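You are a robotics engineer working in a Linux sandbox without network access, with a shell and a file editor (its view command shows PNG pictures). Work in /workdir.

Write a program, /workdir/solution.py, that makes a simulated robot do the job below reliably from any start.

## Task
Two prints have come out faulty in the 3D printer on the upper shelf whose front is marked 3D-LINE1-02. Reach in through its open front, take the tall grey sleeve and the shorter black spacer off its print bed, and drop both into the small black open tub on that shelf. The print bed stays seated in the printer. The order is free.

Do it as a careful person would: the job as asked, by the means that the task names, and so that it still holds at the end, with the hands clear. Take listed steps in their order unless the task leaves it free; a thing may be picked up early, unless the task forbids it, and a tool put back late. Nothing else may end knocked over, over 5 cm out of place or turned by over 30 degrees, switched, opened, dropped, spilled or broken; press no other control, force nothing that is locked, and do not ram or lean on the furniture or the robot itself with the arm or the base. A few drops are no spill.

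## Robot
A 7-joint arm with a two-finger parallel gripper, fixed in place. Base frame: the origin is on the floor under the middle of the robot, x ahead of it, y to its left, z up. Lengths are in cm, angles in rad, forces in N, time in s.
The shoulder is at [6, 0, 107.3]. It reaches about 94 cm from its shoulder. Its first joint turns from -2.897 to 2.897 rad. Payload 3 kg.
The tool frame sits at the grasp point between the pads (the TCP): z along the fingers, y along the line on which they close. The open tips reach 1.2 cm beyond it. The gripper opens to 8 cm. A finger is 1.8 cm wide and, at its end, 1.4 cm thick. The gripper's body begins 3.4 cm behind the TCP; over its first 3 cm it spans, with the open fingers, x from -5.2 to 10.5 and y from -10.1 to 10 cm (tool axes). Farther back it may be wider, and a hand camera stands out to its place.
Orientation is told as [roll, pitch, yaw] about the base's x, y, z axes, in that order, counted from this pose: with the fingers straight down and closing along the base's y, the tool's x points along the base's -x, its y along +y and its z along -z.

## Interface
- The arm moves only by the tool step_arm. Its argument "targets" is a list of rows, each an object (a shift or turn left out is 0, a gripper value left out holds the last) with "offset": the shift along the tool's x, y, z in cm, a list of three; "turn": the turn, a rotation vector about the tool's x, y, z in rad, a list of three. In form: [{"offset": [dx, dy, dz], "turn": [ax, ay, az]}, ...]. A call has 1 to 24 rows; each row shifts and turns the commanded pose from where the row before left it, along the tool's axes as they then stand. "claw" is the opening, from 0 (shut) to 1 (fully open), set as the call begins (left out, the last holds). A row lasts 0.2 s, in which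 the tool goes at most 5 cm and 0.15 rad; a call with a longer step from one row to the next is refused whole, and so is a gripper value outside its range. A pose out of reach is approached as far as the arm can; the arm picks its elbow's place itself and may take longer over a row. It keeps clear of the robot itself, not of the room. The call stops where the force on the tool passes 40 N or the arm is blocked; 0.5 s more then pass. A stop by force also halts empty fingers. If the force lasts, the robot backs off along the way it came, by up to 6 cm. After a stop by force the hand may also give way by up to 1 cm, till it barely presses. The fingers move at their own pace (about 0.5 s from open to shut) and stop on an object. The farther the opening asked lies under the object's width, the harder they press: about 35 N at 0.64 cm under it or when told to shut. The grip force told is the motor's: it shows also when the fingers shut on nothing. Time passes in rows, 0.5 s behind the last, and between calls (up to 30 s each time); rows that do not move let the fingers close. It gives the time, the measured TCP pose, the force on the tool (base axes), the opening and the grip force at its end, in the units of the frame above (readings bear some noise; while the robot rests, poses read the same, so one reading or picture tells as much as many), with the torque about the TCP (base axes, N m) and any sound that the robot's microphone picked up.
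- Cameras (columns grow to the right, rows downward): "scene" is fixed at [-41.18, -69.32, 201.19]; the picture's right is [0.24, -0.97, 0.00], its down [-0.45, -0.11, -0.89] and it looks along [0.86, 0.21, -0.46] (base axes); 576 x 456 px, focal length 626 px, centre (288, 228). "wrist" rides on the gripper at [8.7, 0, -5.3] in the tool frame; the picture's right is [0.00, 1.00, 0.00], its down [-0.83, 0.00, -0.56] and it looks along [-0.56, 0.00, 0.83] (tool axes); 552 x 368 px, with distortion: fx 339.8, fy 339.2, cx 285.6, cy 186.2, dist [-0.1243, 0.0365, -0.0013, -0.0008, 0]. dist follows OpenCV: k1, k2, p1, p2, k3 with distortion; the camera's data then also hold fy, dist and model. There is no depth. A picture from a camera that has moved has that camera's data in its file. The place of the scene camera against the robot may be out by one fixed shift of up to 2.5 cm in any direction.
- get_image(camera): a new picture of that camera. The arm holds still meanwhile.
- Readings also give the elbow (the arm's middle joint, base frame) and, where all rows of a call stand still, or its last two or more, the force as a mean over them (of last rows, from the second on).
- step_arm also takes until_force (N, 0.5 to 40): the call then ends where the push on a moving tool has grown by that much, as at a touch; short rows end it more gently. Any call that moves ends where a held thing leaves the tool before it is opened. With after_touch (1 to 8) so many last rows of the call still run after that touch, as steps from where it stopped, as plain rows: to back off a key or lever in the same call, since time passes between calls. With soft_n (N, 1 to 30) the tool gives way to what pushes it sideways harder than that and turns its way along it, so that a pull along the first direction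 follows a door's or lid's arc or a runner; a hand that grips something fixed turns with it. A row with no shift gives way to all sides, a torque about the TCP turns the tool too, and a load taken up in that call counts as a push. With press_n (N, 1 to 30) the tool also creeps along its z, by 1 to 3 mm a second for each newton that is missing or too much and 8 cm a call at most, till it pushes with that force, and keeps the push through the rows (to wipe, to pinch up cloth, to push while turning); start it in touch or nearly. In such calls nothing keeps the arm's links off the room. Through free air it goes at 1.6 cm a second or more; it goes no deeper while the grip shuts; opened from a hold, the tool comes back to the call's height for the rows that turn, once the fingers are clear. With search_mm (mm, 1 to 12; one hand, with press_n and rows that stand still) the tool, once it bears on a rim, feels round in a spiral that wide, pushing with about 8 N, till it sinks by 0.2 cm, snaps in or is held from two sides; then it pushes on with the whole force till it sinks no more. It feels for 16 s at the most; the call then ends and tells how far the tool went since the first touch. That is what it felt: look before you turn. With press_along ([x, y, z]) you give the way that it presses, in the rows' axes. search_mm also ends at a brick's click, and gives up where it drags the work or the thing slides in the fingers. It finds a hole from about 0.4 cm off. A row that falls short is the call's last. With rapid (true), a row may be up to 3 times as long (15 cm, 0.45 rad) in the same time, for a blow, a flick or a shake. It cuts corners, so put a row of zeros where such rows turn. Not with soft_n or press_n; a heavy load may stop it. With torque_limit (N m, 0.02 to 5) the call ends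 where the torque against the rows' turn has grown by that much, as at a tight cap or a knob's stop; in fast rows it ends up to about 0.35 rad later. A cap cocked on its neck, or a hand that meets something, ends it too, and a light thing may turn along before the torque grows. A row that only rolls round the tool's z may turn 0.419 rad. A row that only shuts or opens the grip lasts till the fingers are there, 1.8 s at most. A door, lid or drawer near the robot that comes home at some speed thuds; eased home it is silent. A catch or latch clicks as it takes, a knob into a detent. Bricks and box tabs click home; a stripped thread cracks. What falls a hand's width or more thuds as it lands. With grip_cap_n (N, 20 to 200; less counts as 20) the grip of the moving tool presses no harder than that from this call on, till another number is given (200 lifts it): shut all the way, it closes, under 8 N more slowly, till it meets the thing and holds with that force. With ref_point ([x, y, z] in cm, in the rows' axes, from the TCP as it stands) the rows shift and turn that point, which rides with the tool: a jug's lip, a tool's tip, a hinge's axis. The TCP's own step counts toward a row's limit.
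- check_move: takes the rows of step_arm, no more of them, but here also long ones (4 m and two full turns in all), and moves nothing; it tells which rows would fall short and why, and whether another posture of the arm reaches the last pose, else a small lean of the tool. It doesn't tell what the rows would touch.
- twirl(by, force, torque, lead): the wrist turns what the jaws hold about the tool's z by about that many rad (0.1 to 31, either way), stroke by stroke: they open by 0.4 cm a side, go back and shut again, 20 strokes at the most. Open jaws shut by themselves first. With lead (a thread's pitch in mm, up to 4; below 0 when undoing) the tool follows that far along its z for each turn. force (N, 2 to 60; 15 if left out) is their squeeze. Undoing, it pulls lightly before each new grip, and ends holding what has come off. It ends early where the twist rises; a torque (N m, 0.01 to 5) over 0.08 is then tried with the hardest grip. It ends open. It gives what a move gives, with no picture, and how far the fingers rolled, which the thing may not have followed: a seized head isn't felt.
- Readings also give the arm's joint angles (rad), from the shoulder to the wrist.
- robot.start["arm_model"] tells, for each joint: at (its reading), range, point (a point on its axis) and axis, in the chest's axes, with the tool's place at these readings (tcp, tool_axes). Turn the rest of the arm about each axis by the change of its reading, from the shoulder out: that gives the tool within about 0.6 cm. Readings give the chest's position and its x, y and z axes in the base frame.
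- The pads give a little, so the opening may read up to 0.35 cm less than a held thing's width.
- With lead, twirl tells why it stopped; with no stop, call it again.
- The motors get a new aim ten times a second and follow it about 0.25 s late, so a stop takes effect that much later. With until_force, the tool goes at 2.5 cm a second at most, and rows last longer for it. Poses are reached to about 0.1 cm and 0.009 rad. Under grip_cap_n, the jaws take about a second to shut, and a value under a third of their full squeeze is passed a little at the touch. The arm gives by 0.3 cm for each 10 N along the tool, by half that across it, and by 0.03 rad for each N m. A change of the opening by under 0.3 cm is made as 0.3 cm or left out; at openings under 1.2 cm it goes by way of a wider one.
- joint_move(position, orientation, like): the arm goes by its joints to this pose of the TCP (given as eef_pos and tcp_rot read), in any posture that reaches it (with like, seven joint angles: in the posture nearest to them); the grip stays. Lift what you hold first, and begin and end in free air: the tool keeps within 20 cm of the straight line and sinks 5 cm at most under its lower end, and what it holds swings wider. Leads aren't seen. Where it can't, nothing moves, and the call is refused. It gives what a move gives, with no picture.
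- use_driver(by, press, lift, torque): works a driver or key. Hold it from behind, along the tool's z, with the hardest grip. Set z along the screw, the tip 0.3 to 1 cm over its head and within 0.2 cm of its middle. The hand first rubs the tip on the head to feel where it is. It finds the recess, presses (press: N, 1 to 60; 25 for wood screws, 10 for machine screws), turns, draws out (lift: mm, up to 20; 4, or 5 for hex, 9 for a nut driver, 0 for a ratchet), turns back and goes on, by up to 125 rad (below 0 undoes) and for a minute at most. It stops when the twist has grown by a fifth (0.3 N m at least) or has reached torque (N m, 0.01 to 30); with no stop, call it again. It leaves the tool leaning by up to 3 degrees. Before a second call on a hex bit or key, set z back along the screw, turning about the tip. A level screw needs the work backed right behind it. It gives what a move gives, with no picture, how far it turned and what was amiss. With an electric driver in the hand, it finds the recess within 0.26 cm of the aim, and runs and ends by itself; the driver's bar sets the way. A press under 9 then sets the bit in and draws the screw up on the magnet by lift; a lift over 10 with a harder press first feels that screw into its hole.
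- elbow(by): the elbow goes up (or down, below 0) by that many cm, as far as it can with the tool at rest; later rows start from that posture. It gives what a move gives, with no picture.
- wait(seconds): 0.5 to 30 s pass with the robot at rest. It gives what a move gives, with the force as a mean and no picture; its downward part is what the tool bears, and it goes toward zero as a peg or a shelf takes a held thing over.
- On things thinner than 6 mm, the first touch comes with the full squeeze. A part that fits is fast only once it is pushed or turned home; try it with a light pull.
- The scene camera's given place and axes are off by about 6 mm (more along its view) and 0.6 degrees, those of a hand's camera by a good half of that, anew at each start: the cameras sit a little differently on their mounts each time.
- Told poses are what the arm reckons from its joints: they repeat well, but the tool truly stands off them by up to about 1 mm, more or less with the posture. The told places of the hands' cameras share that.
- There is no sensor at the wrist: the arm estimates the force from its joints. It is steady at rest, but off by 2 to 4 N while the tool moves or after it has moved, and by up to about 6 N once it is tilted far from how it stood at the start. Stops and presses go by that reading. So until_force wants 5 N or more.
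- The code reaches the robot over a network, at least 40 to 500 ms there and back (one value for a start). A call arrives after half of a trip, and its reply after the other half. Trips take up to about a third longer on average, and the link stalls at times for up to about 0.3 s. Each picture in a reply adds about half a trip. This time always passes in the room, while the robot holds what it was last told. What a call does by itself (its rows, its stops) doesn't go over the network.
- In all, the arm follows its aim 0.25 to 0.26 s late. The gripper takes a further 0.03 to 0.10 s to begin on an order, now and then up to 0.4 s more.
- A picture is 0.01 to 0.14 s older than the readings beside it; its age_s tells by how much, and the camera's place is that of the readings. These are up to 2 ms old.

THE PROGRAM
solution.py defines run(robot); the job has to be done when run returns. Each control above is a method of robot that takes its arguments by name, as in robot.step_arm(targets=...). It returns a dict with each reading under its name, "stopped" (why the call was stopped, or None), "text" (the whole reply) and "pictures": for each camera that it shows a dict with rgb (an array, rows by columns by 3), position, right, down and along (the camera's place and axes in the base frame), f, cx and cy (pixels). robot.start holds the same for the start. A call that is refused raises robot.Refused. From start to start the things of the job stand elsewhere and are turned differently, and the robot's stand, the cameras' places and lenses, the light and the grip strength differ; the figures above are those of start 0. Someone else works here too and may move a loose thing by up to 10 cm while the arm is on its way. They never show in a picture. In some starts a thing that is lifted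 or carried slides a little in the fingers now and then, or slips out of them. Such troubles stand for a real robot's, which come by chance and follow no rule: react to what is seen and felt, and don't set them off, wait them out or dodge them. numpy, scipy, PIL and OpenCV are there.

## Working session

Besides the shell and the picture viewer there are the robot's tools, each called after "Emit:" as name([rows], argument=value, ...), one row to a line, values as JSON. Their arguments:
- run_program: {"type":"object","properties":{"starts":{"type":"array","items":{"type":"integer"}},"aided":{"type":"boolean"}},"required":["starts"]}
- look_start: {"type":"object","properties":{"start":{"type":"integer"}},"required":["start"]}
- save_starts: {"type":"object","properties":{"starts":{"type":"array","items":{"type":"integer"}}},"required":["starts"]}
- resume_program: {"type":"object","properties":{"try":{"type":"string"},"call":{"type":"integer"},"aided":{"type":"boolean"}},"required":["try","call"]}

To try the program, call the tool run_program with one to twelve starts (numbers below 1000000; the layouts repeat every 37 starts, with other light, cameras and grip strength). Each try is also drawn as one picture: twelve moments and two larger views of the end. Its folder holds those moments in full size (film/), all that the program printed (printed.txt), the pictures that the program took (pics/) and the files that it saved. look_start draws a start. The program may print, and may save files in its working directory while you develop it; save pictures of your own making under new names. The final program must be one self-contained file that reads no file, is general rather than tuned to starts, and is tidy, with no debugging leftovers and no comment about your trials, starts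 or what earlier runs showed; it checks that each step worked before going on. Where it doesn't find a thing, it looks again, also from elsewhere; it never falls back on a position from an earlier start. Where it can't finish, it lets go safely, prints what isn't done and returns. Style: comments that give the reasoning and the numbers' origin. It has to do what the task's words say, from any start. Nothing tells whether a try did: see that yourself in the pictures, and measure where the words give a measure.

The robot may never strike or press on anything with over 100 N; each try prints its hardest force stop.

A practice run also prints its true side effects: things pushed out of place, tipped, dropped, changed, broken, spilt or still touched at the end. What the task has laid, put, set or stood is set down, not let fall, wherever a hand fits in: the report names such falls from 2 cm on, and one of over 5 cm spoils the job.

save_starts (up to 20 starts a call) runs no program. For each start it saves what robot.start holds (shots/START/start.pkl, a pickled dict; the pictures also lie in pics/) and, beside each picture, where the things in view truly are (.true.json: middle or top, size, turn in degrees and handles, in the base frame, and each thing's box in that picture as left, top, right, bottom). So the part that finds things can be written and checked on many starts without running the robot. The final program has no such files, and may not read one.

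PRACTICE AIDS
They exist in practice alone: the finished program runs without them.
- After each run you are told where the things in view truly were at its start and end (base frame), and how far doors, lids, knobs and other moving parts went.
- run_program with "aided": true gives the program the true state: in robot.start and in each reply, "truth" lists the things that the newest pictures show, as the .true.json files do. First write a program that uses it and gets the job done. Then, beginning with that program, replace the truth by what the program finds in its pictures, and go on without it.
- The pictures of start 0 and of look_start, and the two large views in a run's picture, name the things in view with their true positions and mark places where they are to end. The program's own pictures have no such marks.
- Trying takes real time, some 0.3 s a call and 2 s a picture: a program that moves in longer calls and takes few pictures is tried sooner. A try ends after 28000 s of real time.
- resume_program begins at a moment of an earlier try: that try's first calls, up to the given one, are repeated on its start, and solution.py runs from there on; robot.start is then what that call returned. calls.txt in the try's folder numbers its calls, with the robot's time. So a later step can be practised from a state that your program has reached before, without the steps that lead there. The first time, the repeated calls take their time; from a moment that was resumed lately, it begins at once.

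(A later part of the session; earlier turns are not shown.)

```bash
cd /workdir && cat src/34_things.py
```

```text
# ---------------------------------------------------------------------------------------------
# The loose things, in the printer's frame. Sizes are measured with the hand camera.
# ---------------------------------------------------------------------------------------------

# A print is a tube with a wider foot ring. Its frame is at its middle, z pointing to its top.
# Shade is the range of its flank's brightness against the bed's.
Kind = namedtuple("Kind", "name length radius foot_radius shade")
SLEEVE = Kind("grey sleeve", 6.4, 1.2, 1.5, (0.47, 1.5))
SPACER = Kind("black spacer", 4.0, 0.95, 1.25, (0.0, 0.5))

TUB_HALF = np.array([3.1, 4.5])  # outside, at the rim; the tub's frame is on the floor under it
TUB_WALL = 0.2
TUB_FLOOR_Z, RIM_Z = 139.3, 146.8


def floor_under(u, v):
    on_bed = (np.abs(u) < 8) & (np.abs(v) < 17.5)
    return np.where(on_bed, BED_Z, np.where((u > FRONT_U) & (np.abs(v) < SIDE_V), DECK_Z, SHELF_Z))


def tilted(u, v, z, heading, tilt):
    return flat_pose(u, v, z, heading) @ pose(axes=Rotation.from_rotvec(
        np.radians(tilt)[..., None] * (0, 1, 0)).as_matrix())


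def resting(kind, u, v, heading, lying):
    """Frames of prints that stand or lie on the bed, the printer's deck or the shelf."""
    height = np.where(lying, kind.radius + kind.foot_radius, kind.length) / 2
    return tilted(u, v, floor_under(u, v) + height, heading, 93 * lying)  # the foot props it up


def facing(frames, picture):
    """The frames spun about their z till x faces the camera, and the camera's x and z in them."""
    x, y, z = np.moveaxis(place(np.linalg.inv(frames), picture.camera[:3, 3]), -1, 0)
    return frames @ flat_pose(0, 0, 0, np.degrees(np.arctan2(y, x))), np.hypot(x, y), z


END = 32  # so many of a print's edge samples, the first ones, belong to its nearer end


def print_edges(kind, frames, picture):
    """A print's outline: the nearer end with its bore, half of the farther end and both flanks."""
    frames, _, height = facing(frames, picture)
    flanks = [strokes([(0.1, side * kind.radius, end * (kind.length / 2 - 0.3)) for end in (-1, 1)], 0.5)
              for side in (-1, 1)]
    ends = [(kind.radius - 0.03, kind.length / 2), (kind.foot_radius, -kind.length / 2)]
    views = [np.concatenate([ring(*near, 20), ring(0.48 * kind.radius, near[1], END - 20),
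                             np.roll(ring(*far, 20), 5, 0)[:11], *flanks]) for near, far in (ends, ends[::-1])]
    return np.where((height > 0)[..., None, None, None], *(laid(frames, view) for view in views))


def fit_print(kind, frame, picture, spread, axes=np.eye(3), count=None):
    """The print's frame, moved within the spread (six values, as for nudge) till it fits the
    picture, and the share of its outline in view that fits. Count limits the samples used."""
    edges = print_edges(kind, frame, picture)[:count]
    pixels = picture.project(edges[:, 0])
    near_end = as_pairs(pixels[:20])
    seen = picture.read(picture.free, pixels) > 0
    seen[END:] &= np.array([cv2.pointPolygonTest(near_end, (p.real, p.imag), True) < -3 for p in pixels[END:]], bool)
    if seen.sum() < 12:
        return frame, 0.0
    pivot = pose(frame[:3, 3], axes)

    def change(x):
        return pivot @ nudge(x) @ np.linalg.inv(pivot)

    # Its edges are rounded by about 0.1 cm, which from close by is more than 2 pixels.
    reaches = np.array([8, 4, 2.5]) * max(1, 16 / apart(picture.camera, frame)[0])
    found, share = fit([picture], lambda x, _: laid(change(x), edges[seen]), np.zeros(6), spread, reaches)
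    return change(found) @ frame, share * min(seen.sum() / 20, 1)


def fit_resting(kind, frame, picture):
    """The same for a print that keeps its height and its tilt."""
    lying = abs(frame[2, 2]) < 0.9
    return fit_print(kind, frame, picture, np.array([0.6, 0.6, 0.03, 0.1, 0.1, 10 if lying else 0.1]))


def looks_right(kind, frame, picture):
    """Is the flank as bright as this print's against the floor beside it, and not orange?"""
    frame = facing(frame, picture)[0]

    def colour(x, y):
        pixels = picture.project(place(frame, grid([x], [-y, y], np.linspace(-0.3, 0.3, 7) * kind.length)))
        return np.median([picture.read(plane, pixels) for plane in np.moveaxis(picture.rgb, 2, 0)], 1) + 1

    red, green, blue = colour(kind.radius, 0.3) / colour(0, 1.5 * kind.foot_radius)
    # The deck is about as bright as the bed, the shelf 0.43 times.
    shade = green * (0.43 if floor_under(*frame[:2, 3]) == SHELF_Z else 1)
    return kind.shade[0] < shade < kind.shade[1] and blue > 0.85 * red


def best_print(kind, picture, trials, frames, refine):
    """The frame that fits best of frames(trials), each trial beginning with u and v, and its share."""
    def score(trials):
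        return picture.support(print_edges(kind, frames(trials), picture)[:, ::2], 3).mean(1)

    if len(trials) == 0:
        return None, 0.0
    guesses = best_of(trials, score, 8, np.r_[1.2, 1.2, np.full(trials.shape[1] - 2, 45)])
    best = best_fit(refine(frames(guess)) for guess in guesses)
    # A line behind the print can hold its outline a little too deep, or one before it too near.
    return best_fit([best, *(refine(moved(best[0], (shift, 0, 0))) for shift in (-0.45, 0.45))])


def find_on_bed(kind, picture):
    """A print that stands on the bed: its frame and the share of its outline that fits."""
    def refine(frame):
        frame, share = fit_resting(kind, frame, picture)
        return frame, share * looks_right(kind, frame, picture)

    trials = grid(np.arange(-7.8, 8, 0.3), np.arange(-17.3, 17.5, 0.3), [0], [0])
    return best_print(kind, picture, trials, lambda trials: resting(kind, *trials.T), refine)


def find_fallen(kind, picture):
    """The same for a print that stands or lies anywhere in or before the printer.

    Many straight edges there would fit a lying print, and the sleeve's own are faint on the deck.
    So it counts just as much that the picture has changed within the outline, and not around it.
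    """
    # The sleeve is bluer than the printer and brighter than the shelf; the spacer is just dark.
    tint = picture.bluer + 0.09 * picture.brighter
    changed = picture.compared & ((tint > 0.015) | (picture.brighter > 0.3) if kind is SLEEVE
                                  else (tint < 0) & (picture.brighter < -0.25))

    def cover(frames, across):
        points = grid([0], np.multiply(across, kind.radius), np.linspace(-0.4, 0.4, 7) * kind.length)
        pixels = picture.project(place(facing(frames, picture)[0], points))
        return picture.read(changed, pixels).mean(-1) / np.maximum(picture.read(picture.compared, pixels).mean(-1), 0.7)

    def contrast(frames):
        return cover(frames, [-0.7, 0, 0.7]) - cover(frames, [-1.9, 1.9])

    def refine(frame):
        frame, share = fit_resting(kind, frame, picture)
        return frame, (share + contrast(frame)) / 2

    results = []
    for lying, step, headings in ((0, 0.3, [0]), (1, 0.5, np.arange(0, 360, 15))):
        trials = grid(np.arange(-26.5, 8, step), np.arange(-44, 29, step), [0], [lying])
        centres = resting(kind, *trials.T)[:, :3, 3]
        sight_lines = centres + np.linspace(0, 0.4, 9)[:, None, None] * (picture.camera[:3, 3] - centres)
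        near_change = picture.read(cv2.dilate(np.uint8(changed), np.ones((15, 15))), picture.project(centres))
        trials = trials[(near_change > 0) & (gaps(sight_lines, FURNITURE).min(0) > 0)]
        trials = (trials[:, None] + grid([0], [0], headings, [0])).reshape(-1, 4)
        trials = trials[contrast(resting(kind, *trials.T)) > 0.45]
        results.append(best_print(kind, picture, trials, lambda trials: resting(kind, *trials.T), refine))
    return best_fit(results)


def find_held(kind, frame, picture):
    """A held print, which may have slid down in the jaws. The camera sees only its upper end."""
    spread = np.array([0.2, 0.2, 0.4, 1, 1, 1])
    found, share = best_fit(fit_print(kind, moved(frame, -slide * UP), picture, spread, count=END)
                            for slide in (0, 0.7, 1.4))
    return found if share > 0.7 else frame


def find_in_tub(picture, tub):
    """The sleeve where it stands in the tub, or None. Only its upper end catches the light."""
    trials = grid(np.arange(-2, 2.1, 0.2), np.arange(-3.4, 3.5, 0.2), [TUB_FLOOR_Z + SLEEVE.length / 2], [0])

    def score(trials):
        return picture.support(print_edges(SLEEVE, tub @ flat_pose(*trials.T), picture)[:, :END], 2).mean(1)

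    spread = np.array([0.6, 0.6, 0.3, 6, 6, 0.1])
    frame, share = best_fit(fit_print(SLEEVE, tub @ flat_pose(*guess), picture, spread, count=END)
                            for guess in best_of(trials, score, 3, 0.8))
    return frame if share > 0.5 else None


def find_perched(kind, picture, tub):
    """A print that has come to rest across the tub's mouth: its frame and the share that fits."""
    trials = grid(np.arange(-3.5, 3.6, 0.5), np.arange(-5, 5.1, 0.5), RIM_Z + np.array([0, 1.2]),
                  np.arange(0, 360, 20), [0, 30, 60, 90, 120])
    spread = np.array([0.6, 0.6, 0.4, 12, 12, 12])
    return best_print(kind, picture, trials, lambda trials: tub @ tilted(*trials.T),
                      lambda frame: fit_print(kind, frame, picture, spread))


def rounded(half, z, radius):
    """Edge samples of a level rectangle with round corners."""
    arcs = ring(radius, z, 12) @ turned("z", 15).T
    return np.concatenate([oblong((-half[0], half[0]), (-half[1], half[1]), z, radius, 0.5),
                           arcs + np.sign(arcs[:, :1]) * np.r_[np.subtract(half, radius), 0]])


TUB_RIM = rounded(TUB_HALF - TUB_WALL / 2, RIM_Z, 0.6)


def find_tub(pictures, former=None):
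    """The tub's frame on the shelf beside the printer, or None if no place clearly fits best."""
    def score(trials):
        return sum(picture.support(laid(flat_pose(*trials.T), TUB_RIM[::2]), 2.5).mean(1) for picture in pictures)

    def refine(u, v, _, yaw):
        (u, v, yaw), share = fit(pictures, lambda x, _: laid(flat_pose(x[0], x[1], 0, x[2]), TUB_RIM),
                                 (u, v, yaw), (1, 1, 8), (10, 5, 2.5))
        return flat_pose(u, v, 0, yaw), share

    def same(a, b):
        return np.linalg.norm(a[:2, 3] - b[:2, 3]) < 1.2 and abs(a[:2, 0] @ b[:2, 0]) > 0.98

    trials = grid(np.arange(-25, 6, 0.4), np.arange(-45, -31, 0.4), [0], np.arange(0, 180, 6))
    guesses = best_of(trials, score, 10, (1.2, 1.2, 0, 15))
    if former is not None:
        guesses.append((*former[:3, 3], np.degrees(np.arctan2(former[1, 0], former[0, 0]))))
    results = [refine(*guess) for guess in guesses]
    if former is not None:  # where it stood before, less evidence will do
        results = [(frame, share + 0.15 * same(frame, former)) for frame, share in results]
    best, share = best_fit(results)
    rival = max([0.35] + [share for frame, share in results if not same(frame, best)])
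    return best if share > rival + 0.12 else None
```

```bash
cd /workdir && cat src/40_plan.py
```

```text
# ---------------------------------------------------------------------------------------------
# Where the hand looks from, takes a print and leaves it
# ---------------------------------------------------------------------------------------------

CAMERA_IN_TOOL = np.array([8.7, 0.0, -5.3])
LIFT = 0.7  # clears the bed, and leaves the camera its room under the roof


def print_box(kind, frame):
    return frame, np.array([kind.foot_radius, kind.foot_radius, kind.length / 2])


def tub_boxes(tub):
    """The tub's four walls."""
    (x, y), z = TUB_HALF, (SHELF_Z, RIM_Z)
    walls = [box((side * x, side * (x - TUB_WALL)), (-y, y), z) for side in (-1, 1)]
    walls += [box((-x, x), (side * y, side * (y - TUB_WALL)), z) for side in (-1, 1)]
    return [(tub @ frame, half) for frame, half in walls]


def print_balls(kind, frame):
    """Balls inside a print's outline, along its axis."""
    reach = kind.length / 2 - kind.radius
    centres = place(frame, np.linspace(-reach, reach, 4)[:, None] * UP)
    return [(*centre, kind.radius) for centre in centres]


def backed(tools, way, slope=0.0):
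    """The poses drawn back against the way that the fingers point, level or rising by the slope."""
    ahead = tools[..., :3, 2] * (1, 1, 0)
    ahead /= np.linalg.norm(ahead, axis=-1, keepdims=True)
    slope = np.radians(slope)[..., None]
    return moved(tools, way * (np.sin(slope) * UP - np.cos(slope) * ahead))


def seated(frame):
    """A print's frame, in the tool's, once the jaws have centred it and squared it up."""
    axis = frame[:3, 2]
    square = axis * ((0, 1, 0) if abs(axis[1]) > 0.7 else (1, 0, 1))
    turn = Rotation.from_rotvec(np.cross(axis, square / np.linalg.norm(square)))
    return pose(frame[:3, 3] * (1, 0, 1), turn.as_matrix() @ frame[:3, :3])


def plan_view(arm, target, distance, yaw, pitch):
    """A pose near the wished one from which the hand camera sees the target over the fingers."""
    wish, spread = np.array([distance, yaw, pitch, 0, 8]), np.array([4, 15, 8, 8, 5])

    def moves(trials):
        distance, yaw, pitch, aside, below = trials.T
        # The camera's axis dips 34 degrees more than the fingers do.
        sight = hand((0, 0, 0), yaw + aside, pitch + 34 - below)[:, :3, 2]
        stand = hand(target - distance[:, None] * sight, yaw, pitch) @ pose(-CAMERA_IN_TOOL)
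        return [stand], -np.square((trials - wish) / spread).sum(1) / 2, np.inf

    return arm.choose([Family(moves, wish, spread, arm.opening)], 2.0, "look").stops


def plan_grip(arm, kind, frame):
    """The best grip of a print: a stop 7 cm before it, one just over the grip, and the grip.

    On the bed the hand comes in level, as the roof leaves the camera only about 2 cm; a dip near
    27 degrees keeps the gripper's body off the bed and the wrist under the roof. Where reach or
    room run short, the print is taken nearer its top and nearer the fingertips.
    """
    axis = frame[:3, 2] * (1 if frame[2, 2] > 0 else -1)
    easy_yaw, standing = arm.bearing(frame[:3, 3]) / 2, axis[2] > 0.95

    def family(width, play, wish, spread, reach):
        """Trials hold yaw, pitch, the place along the axis, how far the TCP stays short of the
        axis, and the slope of the way in. Reach limits how far each may be from the wish."""
        def moves(trials):
            trials = np.clip(trials, *(np.add(wish, side) for side in np.transpose(reach)))
            yaw, pitch, along, short, slope = trials.T
            # Over a lying print the TCP stays 0.7 cm higher, so that the tips clear the floor.
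            grips = hand(frame[:3, 3] + along[:, None] * axis + (not standing) * 0.7 * UP, yaw, pitch)
            grips = moved(grips, -short[:, None] * grips[:, :3, 2])
            above = moved(grips, LIFT * UP)
            value = play - np.square((trials - wish) / spread).sum(1) / 6 - np.square((yaw - easy_yaw) / 60)
            return [backed(above, 7, slope), above, grips], value, np.inf

        return Family(moves, wish, spread, min(width + play, 8))

    if standing:
        # At most, the pads cover the top centimetre and their ends pass the axis by 0.5 cm.
        reach = [(-90, 90), (-30, 40), (-1.5, kind.length / 2 - 1.2), (0, 0.7), (0, 60)]
        grips = [(2 * kind.radius, (easy_yaw, 27, 1, 0, 0), (15, 6, 0.4, 0.2, 8), reach)]
    else:
        # The jaws close level, across its flanks or its ends, and square it up by 10 degrees.
        heading, grips = np.degrees(np.arctan2(axis[1], axis[0])), []
        for width, turn, along in ((2 * kind.radius, 0, kind.length / 4), (kind.length, 90, 0)):
            yaw = easy_yaw + (heading + turn - easy_yaw + 90) % 180 - 90
            reach = [(-10, 10), (-30, 40), (-along, along), (0, 0.2), (-35, 40)]
            grips.append((width, (yaw, 45, 0, 0, 35), (4, 12, 0.5, 0.1, 15), reach))
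    families = [family(width, play, *rest) for width, *rest in grips for play in (3.6, 1.6)]
    return arm.choose(families, 1.0, f"grip the {kind.name}")


def plan_release(arm, kind, held, tub, toward, occupied):
    """Stops that bring the held print into the tub's mouth: before it, over it and in it.

    The print goes to the end that lies toward the given direction, and keeps off the occupied
    places, which are the tops of prints that stand in the tub.
    """
    spine = place(held, np.array([-0.5, 0, 0.5])[:, None] * kind.length * UP)  # foot, middle, top
    radii = np.array([kind.foot_radius, kind.radius, kind.radius])
    end, to_tub = np.sign(tub[:3, 1] @ toward), np.linalg.inv(tub)

    def moves(trials):
        tools = hand(trials[:, :3], *trials[:, 3:].T)
        points, axis = place(to_tub @ tools, spine), (to_tub @ tools @ held)[:, :3, 2]
        across = np.sqrt(1 - np.clip(axis, -1, 1) ** 2)  # how far a ring reaches along each axis
        lean, to_wall = across[:, 2], TUB_HALF - TUB_WALL - np.abs(points[..., :2])
        margins = (to_wall - radii[:, None] * across[:, None, :2]).min(-1)
        # The upper end may overhang the rim: with the middle well inside, the print tips in.
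        margins[np.arange(len(tools)), np.where(axis[:, 2] > 0, 2, 0)] += kind.radius + 1.5 * lean
        margins[:, 1] = to_wall[:, 1].min(-1) - kind.radius
        margin = margins.min(-1)
        for top in occupied:  # a touch on its edge does no harm, as the print glances off inward
            distances = np.linalg.norm(points[..., :2] - place(to_tub, top)[:2], axis=-1)
            margin = np.minimum(margin, (distances - radii).min(-1) - SLEEVE.radius + 0.5)
        lowest = points[..., 2].min(-1) - lean * kind.foot_radius
        over = moved(tools, np.maximum(RIM_Z + 1.2 - lowest, 0.1)[:, None] * UP)
        # A centimetre of margin comes first; then a short fall, an upright print, the wished end.
        value = 8 * (np.minimum(margin, 1.1) + 0.1 * margin - 0.1 * points[:, 1, 2] - 2 * lean ** 2
                     + 0.3 * end * points[:, 1, 1] * (not occupied))
        return [backed(moved(over, 1.5 * UP), 6), over, tools], value, margin - 0.3

    families = [Family(moves, (*place(tub, (0, y, RIM_Z + 3)), yaw, 28, 0), (1, 1, 1, 12, 8, 8), arm.opening)
                for y, yaw in ((-end, -50), (end, -35), (end, -65))]
    return arm.choose(families, 0.8, "get over the tub").stops
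```

```bash
cd /workdir && cat src/50_job.py
```

```text
# ---------------------------------------------------------------------------------------------
# The job
# ---------------------------------------------------------------------------------------------

# Views as (target, distance, yaw, pitch). The tub is seen from several sides, as it is black in
# a dark corner. The deck and the shelf are where a print lands if it slips on the way.
TUB_VIEWS = [((-12, -37, 145), *view) for view in ((30, -40, 20), (25, -50, 30), (22, -35, 36), (22, -65, 36))]
BED_VIEWS = [((-3, 1, BED_Z), 26, 0, 16), ((-4, 12, BED_Z), 26, 15, 18), ((-4, -6, BED_Z), 24, -20, 20)]
DECK_VIEW = (-10, -19, DECK_Z), 26, -20, 22
SHELF_VIEW = (-21, -20, SHELF_Z), 30, -20, 30
BED_CORNER = (-6.3, -14.5)  # the last place over the bed on the way to the tub
GUARD = 12.0  # N; twice the error of the force that the arm estimates
# Chance alone fits up to half of a print's outline; from two thirds on no other view is needed.
LIKELY, SURE = 0.57, 0.66


class Job:
    def __init__(self, robot):
        self.robot, self.arm = robot, Arm(robot)
        self.mount = np.eye(4)        # how the hand camera sits off its told pose
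        self.tub = None
        self.before = []              # pictures of bed, deck, shelf and tub before the first grip
        self.left = [SLEEVE, SPACER]  # the tall sleeve would be in the hand's way, so it goes first
        self.places = {}              # frames of the prints that are left, as last seen
        self.sighted = {}             # how well they fit, if that is fresh enough to plan a grip on
        self.sleeve_top = None        # where the sleeve's top is, once it stands in the tub
        self.held = None              # kind and frame, in the tool's frame, of the print in hand
        self.way_in = []              # the stops of the last grip

    def look(self, masked=True):
        """A picture of the hand camera in the printer's frame."""
        picture = Picture(self.robot.get_image(camera="wrist")["pictures"]["wrist"], self.arm.tool_in_base)
        picture.camera = np.linalg.inv(self.arm.printer) @ picture.camera @ self.mount
        return self.mask(picture) if masked else picture

    def mask(self, picture):
        """Leave the fingers and their load out of a picture."""
        for ball in finger_balls(self.arm.reading["grip_width"]) + self.arm.load:
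            picture.hide(place(self.arm.tool, ball[:3]), 1.15 * ball[3])
        return picture

    def look_from(self, target, distance, yaw, pitch):
        if target[1] > -30:  # before the printer, the hand points halfway along the arm's bearing
            yaw += self.arm.bearing((0, 0)) / 2
        self.avoid()
        self.arm.go(plan_view(self.arm, np.array(target, float), distance, yaw, pitch))
        return self.look()

    def look_again(self, earlier):
        """A picture from the stand of an earlier one, with what has changed outside the tub."""
        self.avoid()
        self.arm.go([np.linalg.inv(self.arm.printer) @ earlier.stand])
        picture = self.look()
        for centre in grid([-1.2, 1.2], [-2.6, 0, 2.6], SHELF_Z + np.array([2, 4.5, 7])):
            picture.hide(place(self.tub, centre), 2.0)
        picture.compare(earlier)
        return picture

    def avoid(self, target=None):
        """Tell the arm of the loose things. Till the tub is found, it blocks that end of the shelf.

        Of the print to be gripped only the core counts: the hand's balls keep 1 cm to spare.
        """
        things = [box((-24, 6), (-44, -30), (SHELF_Z, RIM_Z))] if self.tub is None else tub_boxes(self.tub)
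        for kind, frame in self.places.items():
            core = frame, np.array([0.4, 0.4, kind.length / 2 - 0.3])
            things.append(core if kind is target else print_box(kind, frame))
        self.arm.things = things

    def place_printer(self):
        """Place the printer roughly with the scene camera. The arm may hide it, so it ducks."""
        picture = self.robot.start["pictures"]["scene"]
        for _ in range(3):
            printer, lead = find_printer(Picture(picture))
            if lead > 0.2:
                self.arm.printer = printer
                return
            if self.arm.tool[2, 3] > SHOULDER[2] + 10:
                self.arm.follow([moved(self.arm.tool, -8 * UP)], guard=GUARD)
            picture = self.robot.get_image(camera="scene")["pictures"]["scene"]
        raise Trouble("the scene camera doesn't show the printer")

    def settle(self, pictures, search):
        """Correct the printer's frame and the camera's mount, if the pictures show the printer."""
        change, mount, share = register(pictures, search)
        if share < 0.55:
            return False
        self.arm.printer, self.mount = self.arm.printer @ change, self.mount @ mount
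        for picture in pictures:
            picture.camera = np.linalg.inv(change) @ picture.camera @ mount
        return True

    def survey(self):
        """Measure the printer with the hand camera, read its marking, find the tub and the prints."""
        self.place_printer()
        self.avoid()
        self.arm.unfold()
        for turn in (-12, 24, None):
            front = self.look()
            if self.settle([front], search=6):
                whole, last_sign = read_marking(front, np.eye(4))
                if whole > 0.6 and last_sign > 0.45:
                    break
            if turn is None:
                raise Trouble("no printer marked 3D-LINE1-02 is in view")
            tool = backed(self.arm.tool, 2)
            self.arm.follow([pose(tool[:3, 3], turned("z", turn) @ tool[:3, :3])], guard=GUARD)
        pictures = [self.look_from(*view) for view in (SHELF_VIEW, *TUB_VIEWS[:2], DECK_VIEW, BED_VIEWS[0])]
        if not self.settle([front, *pictures], search=0.5):
            raise Trouble("the pictures of the printer don't agree")
        shelf, *beside, deck, bed = pictures
        self.before = [bed, deck, shelf, beside[0]]
        self.seek_tub(beside)
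        self.note_prints(bed)
        for kind, frame in self.places.items():  # what the prints hide can't be compared later
            for ball in print_balls(kind, frame):
                bed.hide(np.array(ball[:3]), 1.25 * ball[3])

    def seek_tub(self, pictures):
        """Find the tub in the pictures, adding views from elsewhere till its place is clear."""
        for view in TUB_VIEWS[::-1] + [None]:
            tub = find_tub(pictures[-3:], self.tub)
            if tub is not None:
                self.tub = tub
                return
            if view is None:
                raise Trouble("the tub isn't to be seen")
            pictures.append(self.look_from(*view))

    def note_prints(self, picture):
        """Note where the picture shows prints better than those before it did."""
        finders = [find_on_bed] if picture.compared is None else [find_on_bed, find_fallen]
        for kind in self.left:
            for find in finders:
                if self.sighted.get(kind, 0) < SURE:
                    frame, share = find(kind, picture)
                    if share > self.sighted.get(kind, LIKELY):
                        self.places[kind], self.sighted[kind] = frame, share

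    def seek_prints(self):
        """Look round till all prints that are left are sighted: one unseen might get knocked."""
        for view in self.before + BED_VIEWS[1:]:
            if all(self.sighted.get(kind, 0) >= SURE for kind in self.left):
                return
            try:
                self.note_prints(self.look_again(view) if view in self.before else self.look_from(*view))
            except NoWay:
                continue

    def choose_grip(self):
        """The first print that can be seen and reached, and its grip."""
        self.seek_prints()
        trouble = NoWay("no print that is left is to be seen")
        for kind in self.left:
            if kind in self.sighted:
                self.avoid(kind)
                try:
                    return kind, plan_grip(self.arm, kind, self.places[kind])
                except NoWay as no_way:
                    trouble = no_way
        self.sighted = {}
        raise trouble

    def sight(self, kind, tolerance):
        """Measure a print again from close by; it has to be within the tolerance (cm) of its place."""
        former = self.places.pop(kind)
        frame, share = fit_resting(kind, former, self.look())
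        if share < 0.5:
            raise Trouble(f"the {kind.name} is no longer where it was")
        self.places[kind] = frame
        if apart(frame, former)[0] > tolerance or frame[:3, 2] @ former[:3, 2] < np.cos(np.radians(7)):
            self.sighted = dict.fromkeys(self.places, SURE)
            raise Trouble(f"the {kind.name} is off the place that its grip was planned for")
        return frame

    def pick(self, kind, grip):
        """Take a print. It is sighted three times on the way in, as someone may move it."""
        arm, (ready, above, at) = self.arm, grip.stops
        planned, shift, self.sighted = self.places[kind], np.zeros(3), {}
        arm.set_jaws(grip.opening)
        arm.go(grip.stops)
        for leg in ([], [between(ready, above, 2)[0]], [above, at]):
            arm.follow([moved(stop, shift) for stop in leg], 1.0, GUARD)
            shift = (self.sight(kind, 0.4 if leg else 0.8) - planned)[:3, 3]
        self.way_in = [moved(stop, shift) for stop in grip.stops]
        arm.set_jaws(0)
        self.hold(kind, seated(np.linalg.inv(arm.tool) @ self.places.pop(kind)))
        arm.follow([self.way_in[1]], 0.5, GUARD + 3)

    def hold(self, kind, frame):
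        """Note how a print sits in the jaws, and check that their opening agrees."""
        # The pads give by up to 0.35 cm; on the foot ring they stand 0.6 cm wider.
        width = kind.length if abs(frame[1, 2]) > 0.7 else 2 * kind.radius
        if not -0.5 < self.arm.reading["grip_width"] - width < 0.9:
            self.held, self.arm.load = None, []
            raise Trouble(f"the jaws don't hold the {kind.name}")
        self.held, self.arm.load = (kind, frame), print_balls(kind, frame)

    def carry(self):
        """Keep low over the bed as far as it goes, so that a print that slips doesn't fall far."""
        arm, tool = self.arm, self.arm.tool
        if floor_under(*tool[:2, 3]) != BED_Z or tool[1, 3] < BED_CORNER[1] + 3:
            return
        self.avoid()
        yaw = np.degrees(np.arctan2(tool[1, 2], tool[0, 2]))
        corners = [pose((*BED_CORNER, tool[2, 3]), turned("z", wish - yaw) @ tool[:3, :3])
                   for wish in arm.bearing(BED_CORNER) / 2 + np.array([-12, -25, 0])]
        slack = arm.foresee(between(tool, np.array(corners), 12))[0].min(1)
        if slack.max() > -0.1:
            arm.follow([corners[np.minimum(slack, 0.2).argmax()]])

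    def aim(self):
        """Bring the held print before the tub, and give the stops from there into its mouth.

        A look from there tells whether the tub is still in place and the print has slid.
        """
        arm, kind = self.arm, self.held[0]
        # The sleeve goes to the far end, which leaves the easier end to the spacer.
        outward = self.tub[:3, 3] - place(np.linalg.inv(arm.printer), SHOULDER)
        toward = outward if len(self.left) > 1 else -outward
        occupied = [] if self.sleeve_top is None else [self.sleeve_top]
        for _ in range(4):
            self.avoid()
            tub, held = self.tub, self.held[1]
            stops = plan_release(arm, kind, held, tub, toward, occupied)
            arm.go(stops, room=0.8)
            picture = self.look(masked=False)
            seen = np.linalg.inv(arm.tool) @ find_held(kind, arm.tool @ held, picture)
            slid = apart(seen, held)[0] > 0.5
            self.hold(kind, seen if slid else held)
            self.seek_tub([self.mask(picture)])
            shift, turn = (self.tub - tub)[:3, 3], abs(self.tub[:3, 0] @ tub[:3, 1])
            if not slid and np.linalg.norm(shift) < 0.6 and turn < 0.08:
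                if apart(arm.tool, stops[0])[0] > 1:  # the load hid the tub: it was seen from elsewhere
                    arm.go(stops, room=0.8)
                return [moved(stop, shift) for stop in stops]
        raise Trouble("the tub or the print doesn't stay in its place")

    def drop(self):
        """Let the held print go in the tub's mouth, draw back and check where it went."""
        kind, (before, over, inside) = self.held[0], self.aim()
        self.arm.follow([over, inside], 1.0, GUARD)
        self.hold(*self.held)
        self.let_go()
        self.arm.follow([over, before], 1.0, GUARD)
        self.arm.set_jaws(8)
        self.check_tub(kind)
        self.left.remove(kind)

    def let_go(self):
        self.arm.set_jaws(min(self.arm.reading["grip_width"] + 1.5, 8))
        self.held, self.arm.load = None, []

    def check_tub(self, kind):
        """Check a drop. Only a standing sleeve shows in the dark of the tub; otherwise a print
        counts as in when it is neither across the tub's mouth nor on the shelf around."""
        pictures = [self.look()]
        self.seek_tub(pictures)
        picture = pictures[-1]
        if kind is SLEEVE or SLEEVE not in self.left:
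            sleeve = find_in_tub(picture, self.tub)
            self.sleeve_top = None if sleeve is None else place(sleeve, SLEEVE.length / 2 * UP)
            if sleeve is not None:
                if kind is SLEEVE:
                    return
                picture.hide(self.sleeve_top, SLEEVE.radius)
        frame, share = find_perched(kind, picture, self.tub)
        if share < 0.75:
            frame, share = find_fallen(kind, self.look_again(self.before[-1]))
        if share > LIKELY:
            self.places[kind], self.sighted = frame, {kind: share}
            raise Trouble(f"the {kind.name} has missed the tub")

    def recover(self):
        """After a hitch: if the jaws are empty, open them and draw back the way they point."""
        arm = self.arm
        arm.reading = self.robot.wait(seconds=2)  # what moves comes to rest
        if self.held and arm.reading["grip_width"] > 1.0:
            return
        self.held, arm.load = None, []
        arm.set_jaws(max(arm.reading["grip_width"], 6))
        self.avoid()
        ways = np.array([between(arm.tool, backed(arm.tool, 7, slope), 5) for slope in (25, 10, 0, 45)])
        slack = np.minimum(arm.foresee(ways)[0], 0.5).sum(1)
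        arm.follow([ways[slack.argmax(), -1]], 1.0, GUARD)

    def clear_bed(self):
        """Bring the prints to the tub one by one, taking up again after each hitch."""
        patience = 10
        while self.left:
            try:
                if not self.held:
                    self.pick(*self.choose_grip())
                    self.carry()
                self.drop()
            except Trouble as trouble:
                # A search that found no way is unlikely to find one next time.
                patience -= 4 if isinstance(trouble, NoWay) else 1
                if patience <= 0:
                    raise
                print(f"Trying again: {trouble}.")
                if not isinstance(trouble, NoWay):
                    self.recover()

    def withdraw(self):
        """End with empty jaws and the hand clear. A print still in hand is set down where it stood."""
        self.avoid()
        if self.held:
            ready, above, at = self.way_in
            self.arm.go([above, at], room=0.5)
            self.arm.follow([at], 0.5, GUARD)
            self.let_go()
            self.arm.follow([above, ready], 1.0, GUARD)
        if self.tub is not None:
            self.arm.go(plan_view(self.arm, np.array([-12, -20, DECK_Z]), 38, -25, 20))


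def run(robot):
    job = Job(robot)
    try:
        job.survey()
        job.clear_bed()
    except (Trouble, robot.Refused) as trouble:
        print(f"Giving up: {trouble}.")
    try:
        job.withdraw()
    except (Trouble, robot.Refused) as trouble:
        print(f"The hand isn't clear: {trouble}.")
    for kind in job.left:
        print(f"Not done: the {kind.name} isn't known to be in the tub.")
```

```bash
cd /workdir && cat devlog.py dev_fall.py summ.py dump.py t40.py t46.py dry.py; ls runs | tail -5; ls runs/*021* | head -30
```

```text
# ---- development logger (not part of the final program)
import pickle, sys
np.set_printoptions(suppress=True, precision=2, linewidth=200)
_run = run
class _Spy:
    def __init__(s, robot):
        s.r = robot; s.start = robot.start; s.Refused = robot.Refused; s.log = []; s.last = robot.start; s.job = None
    def __getattr__(s, name):
        f = getattr(s.r, name)
        def g(**k):
            r = f(**k)
            if name == 'get_image':
                j = s.job; fr = sys._getframe(1); tags = []
                while fr and len(tags) < 3: tags.append(fr.f_code.co_name); fr = fr.f_back
                t = r.get('truth'); t = t if isinstance(t, list) or t is None else t['things']
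                s.log.append(dict(tag='<'.join(tags[1:]), cam=r['pictures'][k['camera']], truth=t, G=j.arm.printer, mount=j.mount, load=j.arm.load, held=j.held and (j.held[0].name, j.held[1]),
                                  tub=j.tub, reading={a: b for a, b in s.last.items() if a not in ('pictures', 'truth')}))
            else:
                s.last = r
                if r.get('stopped') or 'sound' in r: print('  !', r.get('stopped'), r.get('sound'), 't', r['clock'], s.job.arm.tool[:3, 3], 'now', (np.linalg.inv(s.job.arm.printer) @ [*r['eef_pos'], 1])[:3])
            return r
        return g
_init = Job.__init__
def _new(self, robot):
    robot.job = self; _init(self, robot)
Job.__init__ = _new
def run(robot):
    spy = _Spy(robot)
    try: _run(spy)
    finally: pickle.dump(spy.log, open('log.pkl', 'wb'))

# ---- practice only: let the print go in mid-carry, to test the recovery
_job_run = _run
SURVEY_ONLY = False
def _run(spy):
    seed = int(abs(hash((tuple(spy.start['eef_pos']), float(np.asarray(spy.start['pictures']['wrist']['rgb'], float).sum())))) % 2**31)
    rnd = np.random.default_rng(seed)
    plan = {k: rnd.uniform(-31, -18) for k in (SLEEVE.name, SPACER.name)}
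    if not SURVEY_ONLY: plan.pop(rnd.choice([SLEEVE.name, SPACER.name, SPACER.name]))
    command = Arm.command
    def sabotage(arm, **order):
        job = spy.job
        rows = order.get('targets', [])
        if job.held and job.held[0].name in plan and 'claw' not in order and 'until_force' not in order:
            T = arm.tool
            for k, row in enumerate(rows):
                T = T @ pose(row['offset'], Rotation.from_rotvec(row['turn']).as_matrix())
                if T[1, 3] < plan[job.held[0].name]:
                    print('SABOTAGE', job.held[0].name, T[:3, 3]); plan.pop(job.held[0].name)
                    if k > 1: command(arm, targets=rows[:k - 1])
                    command(arm, targets=rows[max(k - 1, 0):k + 3], claw=(arm.reading['grip_width'] + 0.8) / 8)
                    command(arm, targets=[{}] * 4, claw=0)
                    arm.reading = dict(arm.reading, stopped='the held thing left the tool')
                    return
        command(arm, **order)
    Arm.command = sabotage
    if not SURVEY_ONLY: return _job_run(spy)
    job = Job(spy); job.survey()
    for kind in (SLEEVE, SPACER):
        try:
            job.left = [kind]; job.sighted = {}
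            job.pick(*job.choose_grip()); job.carry(); job.drop()
        except Trouble as t:
            print(t); job.recover()
            t = job.look(); tr = spy.log[-1]['truth']
            for view in job.before: job.look_again(view)
            for x in spy.log[-1]['truth'] + spy.log[-2]['truth'] + spy.log[-3]['truth']:
                p = place(np.linalg.inv(job.arm.printer), x['centre'])
                if x['name'] == 'printed sleeve' and kind is SLEEVE: job.places[SLEEVE] = pose(p)
from data import *
import sys
np.set_printoptions(suppress=True,precision=1,linewidth=200)
for d in sorted(glob.glob(f'runs/{sys.argv[1]}_*')):
    d=os.path.basename(d)
    try:L=newlog(d)
    except Exception: print(d,'no log');continue
    last={}
    for e in L:
        if e['truth']:
            K=truth_in(e,e['G'])
            for k,v in K.items(): last[k]=v
    s=''
    if 'tub' in last:
        T=np.linalg.inv(flat_pose(*last['tub'][0][:2],0,last['tub'][1]))
        for k in('sleeve','spacer'):
            if k in last: s+=f" {k} {place(T,last[k][0])} t{last[k][1]}"
    print(d,int(d.split('start')[1])%37,len(L),s,'|',' '.join(e['tag'].split('<')[0][:2] for e in L[6:]),'|',open(f'runs/{d}/printed.txt').read().replace('\n',' ')[:400])
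from data import *
import sys
np.set_printoptions(suppress=True,precision=2,linewidth=220)
L=newlog(sys.argv[1]);a=int(sys.argv[2]) if len(sys.argv)>2 else 0
for i,e in enumerate(L):
    if i<a: continue
    K=truth_in(e,e['G']) if e['truth'] else {}
    print(i,e['tag'][:22],e['reading']['clock'],'w',e['reading']['grip_width'],toolof(e)[:3,3].round(1),ypr(toolof(e)).round(0),'tub',None if e['tub'] is None else (e['tub'][:2,3].round(1).tolist(),round(np.degrees(np.arctan2(e['tub'][1,0],e['tub'][0,0])))),'held',e['held'] and e['held'][1][:3,3],' '.join(f"{k[:2]}{v[0].round(1)}{v[1]:.0f}" for k,v in K.items()))
from data import *
import sys
np.set_printoptions(suppress=True,precision=2,linewidth=200)
L=newlog(sys.argv[1]);ims=[]
for i in map(int,sys.argv[2].split(',')):
    e=L[i];p=picof(e);im=draw(p,laid(e['tub'],TUB_RIM),z=1) if e['tub'] is not None else draw(p,np.zeros((0,2,3)),z=1)
    im[p.free==0]=im[p.free==0]*0.6+(60,0,0);cv2.putText(im,f"{i} {e['tag']}",(5,20),0,0.6,(0,255,255),2);ims.append(im)
sheet(ims)
from t45 import *
ims=[]
for a in sys.argv[1:]:
    d,i,k=a.split(':');i=int(i);L=newlog(d);p=again(L,i);kind=dict(sl=SLEEVE,sp=SPACER)[k]
    f,s=find_fallen(kind,p);im=draw(p,print_edges(kind,f,p) if f is not None else np.zeros((0,2,3)),z=1);cv2.putText(im,f"{a} {s:.2f}",(5,20),0,0.6,(0,255,255),2);ims.append(im)
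    tint = p.bluer + 0.09 * p.brighter
    ims.append(np.dstack([tint*5000,-p.brighter*500,p.brighter*500]).clip(0,255).astype(np.uint8))
sheet(ims,n=4)
"""kinematic stand-in for the robot, with the true places instead of pictures"""
from data import *
import solution as S, time, sys
from multiprocessing import Pool
np.set_printoptions(suppress=True,precision=2,linewidth=200)
class Fake:
    class Refused(Exception):pass
    def __init__(s,start): s.start=start;s.q=np.array(start['joint angles'],float);s.w=8;s.trace=[]
    def read(s):
        T=link_frames(s.q)[TOOL]
        return {'joint angles':s.q.copy(),'eef_pos':T[:3,3],'tcp_rot':Rotation.from_matrix(T[:3,:3]@FINGERS_DOWN).as_euler('xyz'),'stopped':None,'grip_width':s.w}
    def step_arm(s,targets,claw=None,until_force=None):
        T=link_frames(s.q)[TOOL];P=[]
        for r in targets:
            T=T@pose(r.get('offset',(0,0,0)),Rotation.from_rotvec(r.get('turn',(0,0,0))).as_matrix());P.append(T)
        po,mi=replay(s.q,np.array(P)[None]);s.q=po[0,-1];s.trace+=list(po[0])
        if claw is not None: s.w=max(claw*8,getattr(s,'width',0))
        return s.read()
    def elbow(s,by):
        sw=swing_elbow(s.q,by);s.q=sw[-1];s.trace+=list(sw);s.elbows=getattr(s,'elbows',0)+1;return s.read()
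    def wait(s,seconds):return s.read()
def begin(lay,cache={}):
    """a job that stands at the bed view after the survey"""
    f=f'dry_{lay}.pkl'
    d,t=dev.load(lay);W=truthW(t);r=Fake(d);r.start=dict(d,**r.read());job=S.Job.__new__(S.Job);S._init(job,r);job.arm.printer=W
    job.look=lambda masked=True:None
    tub=pickle.load(open('tubs.pkl','rb'))[lay]
    if os.path.exists('dryq/'+f): r.q=pickle.load(open('dryq/'+f,'rb'));job.arm.reading=r.read()
    else:
        job.avoid();job.arm.unfold()
        for v in (S.SHELF_VIEW,*S.TUB_VIEWS[:2],S.DECK_VIEW,S.BED_VIEWS[0]): job.look_from(*v)
        os.makedirs('dryq',exist_ok=True);pickle.dump(r.q,open('dryq/'+f,'wb'))
    job.tub=tub;return job,r
def explain(arm,post,opening=None):
    jaws=finger_balls(opening or arm.opening)+arm.load;balls=np.array(ARM_BALLS+[(TOOL,*b,.1) for b in jaws]);frames=link_frames(post);out=[]
    for b in balls:
        c=place(frames[int(b[0])],b[1:4]);cp=place(np.linalg.inv(arm.printer),c)
        for j,bx in enumerate(FURNITURE+arm.things): out.append((float(gaps(cp[None],[bx])[0]-b[4]-arm.care*b[5]),tuple(b[:4]),j))
        out.append((float(gaps(c[None],MAST)[0]-b[4]-b[5]),tuple(b[:4]),'mast'))
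    ts=np.minimum(post-arm.limits[:,0],arm.limits[:,1]-post);out.append((25*(ts.min()-.04),'joint',int(ts.argmin())))
    out.sort(key=lambda x:x[0]);return [(round(float(a),2),tuple(float(x) for x in b) if b!='joint' else b,c) for a,b,c in out[:4]]
021_start47
021_start48
021_start49
021_start50
021_start51
runs/021_start38:
calls.txt
film
film.png
log.pkl
pics
printed.txt
solution.py

runs/021_start39:
calls.txt
film
film.png
log.pkl
pics
printed.txt
solution.py

runs/021_start40:
calls.txt
film
film.png
log.pkl
pics
printed.txt
solution.py

runs/021_start41:
calls.txt
film
```

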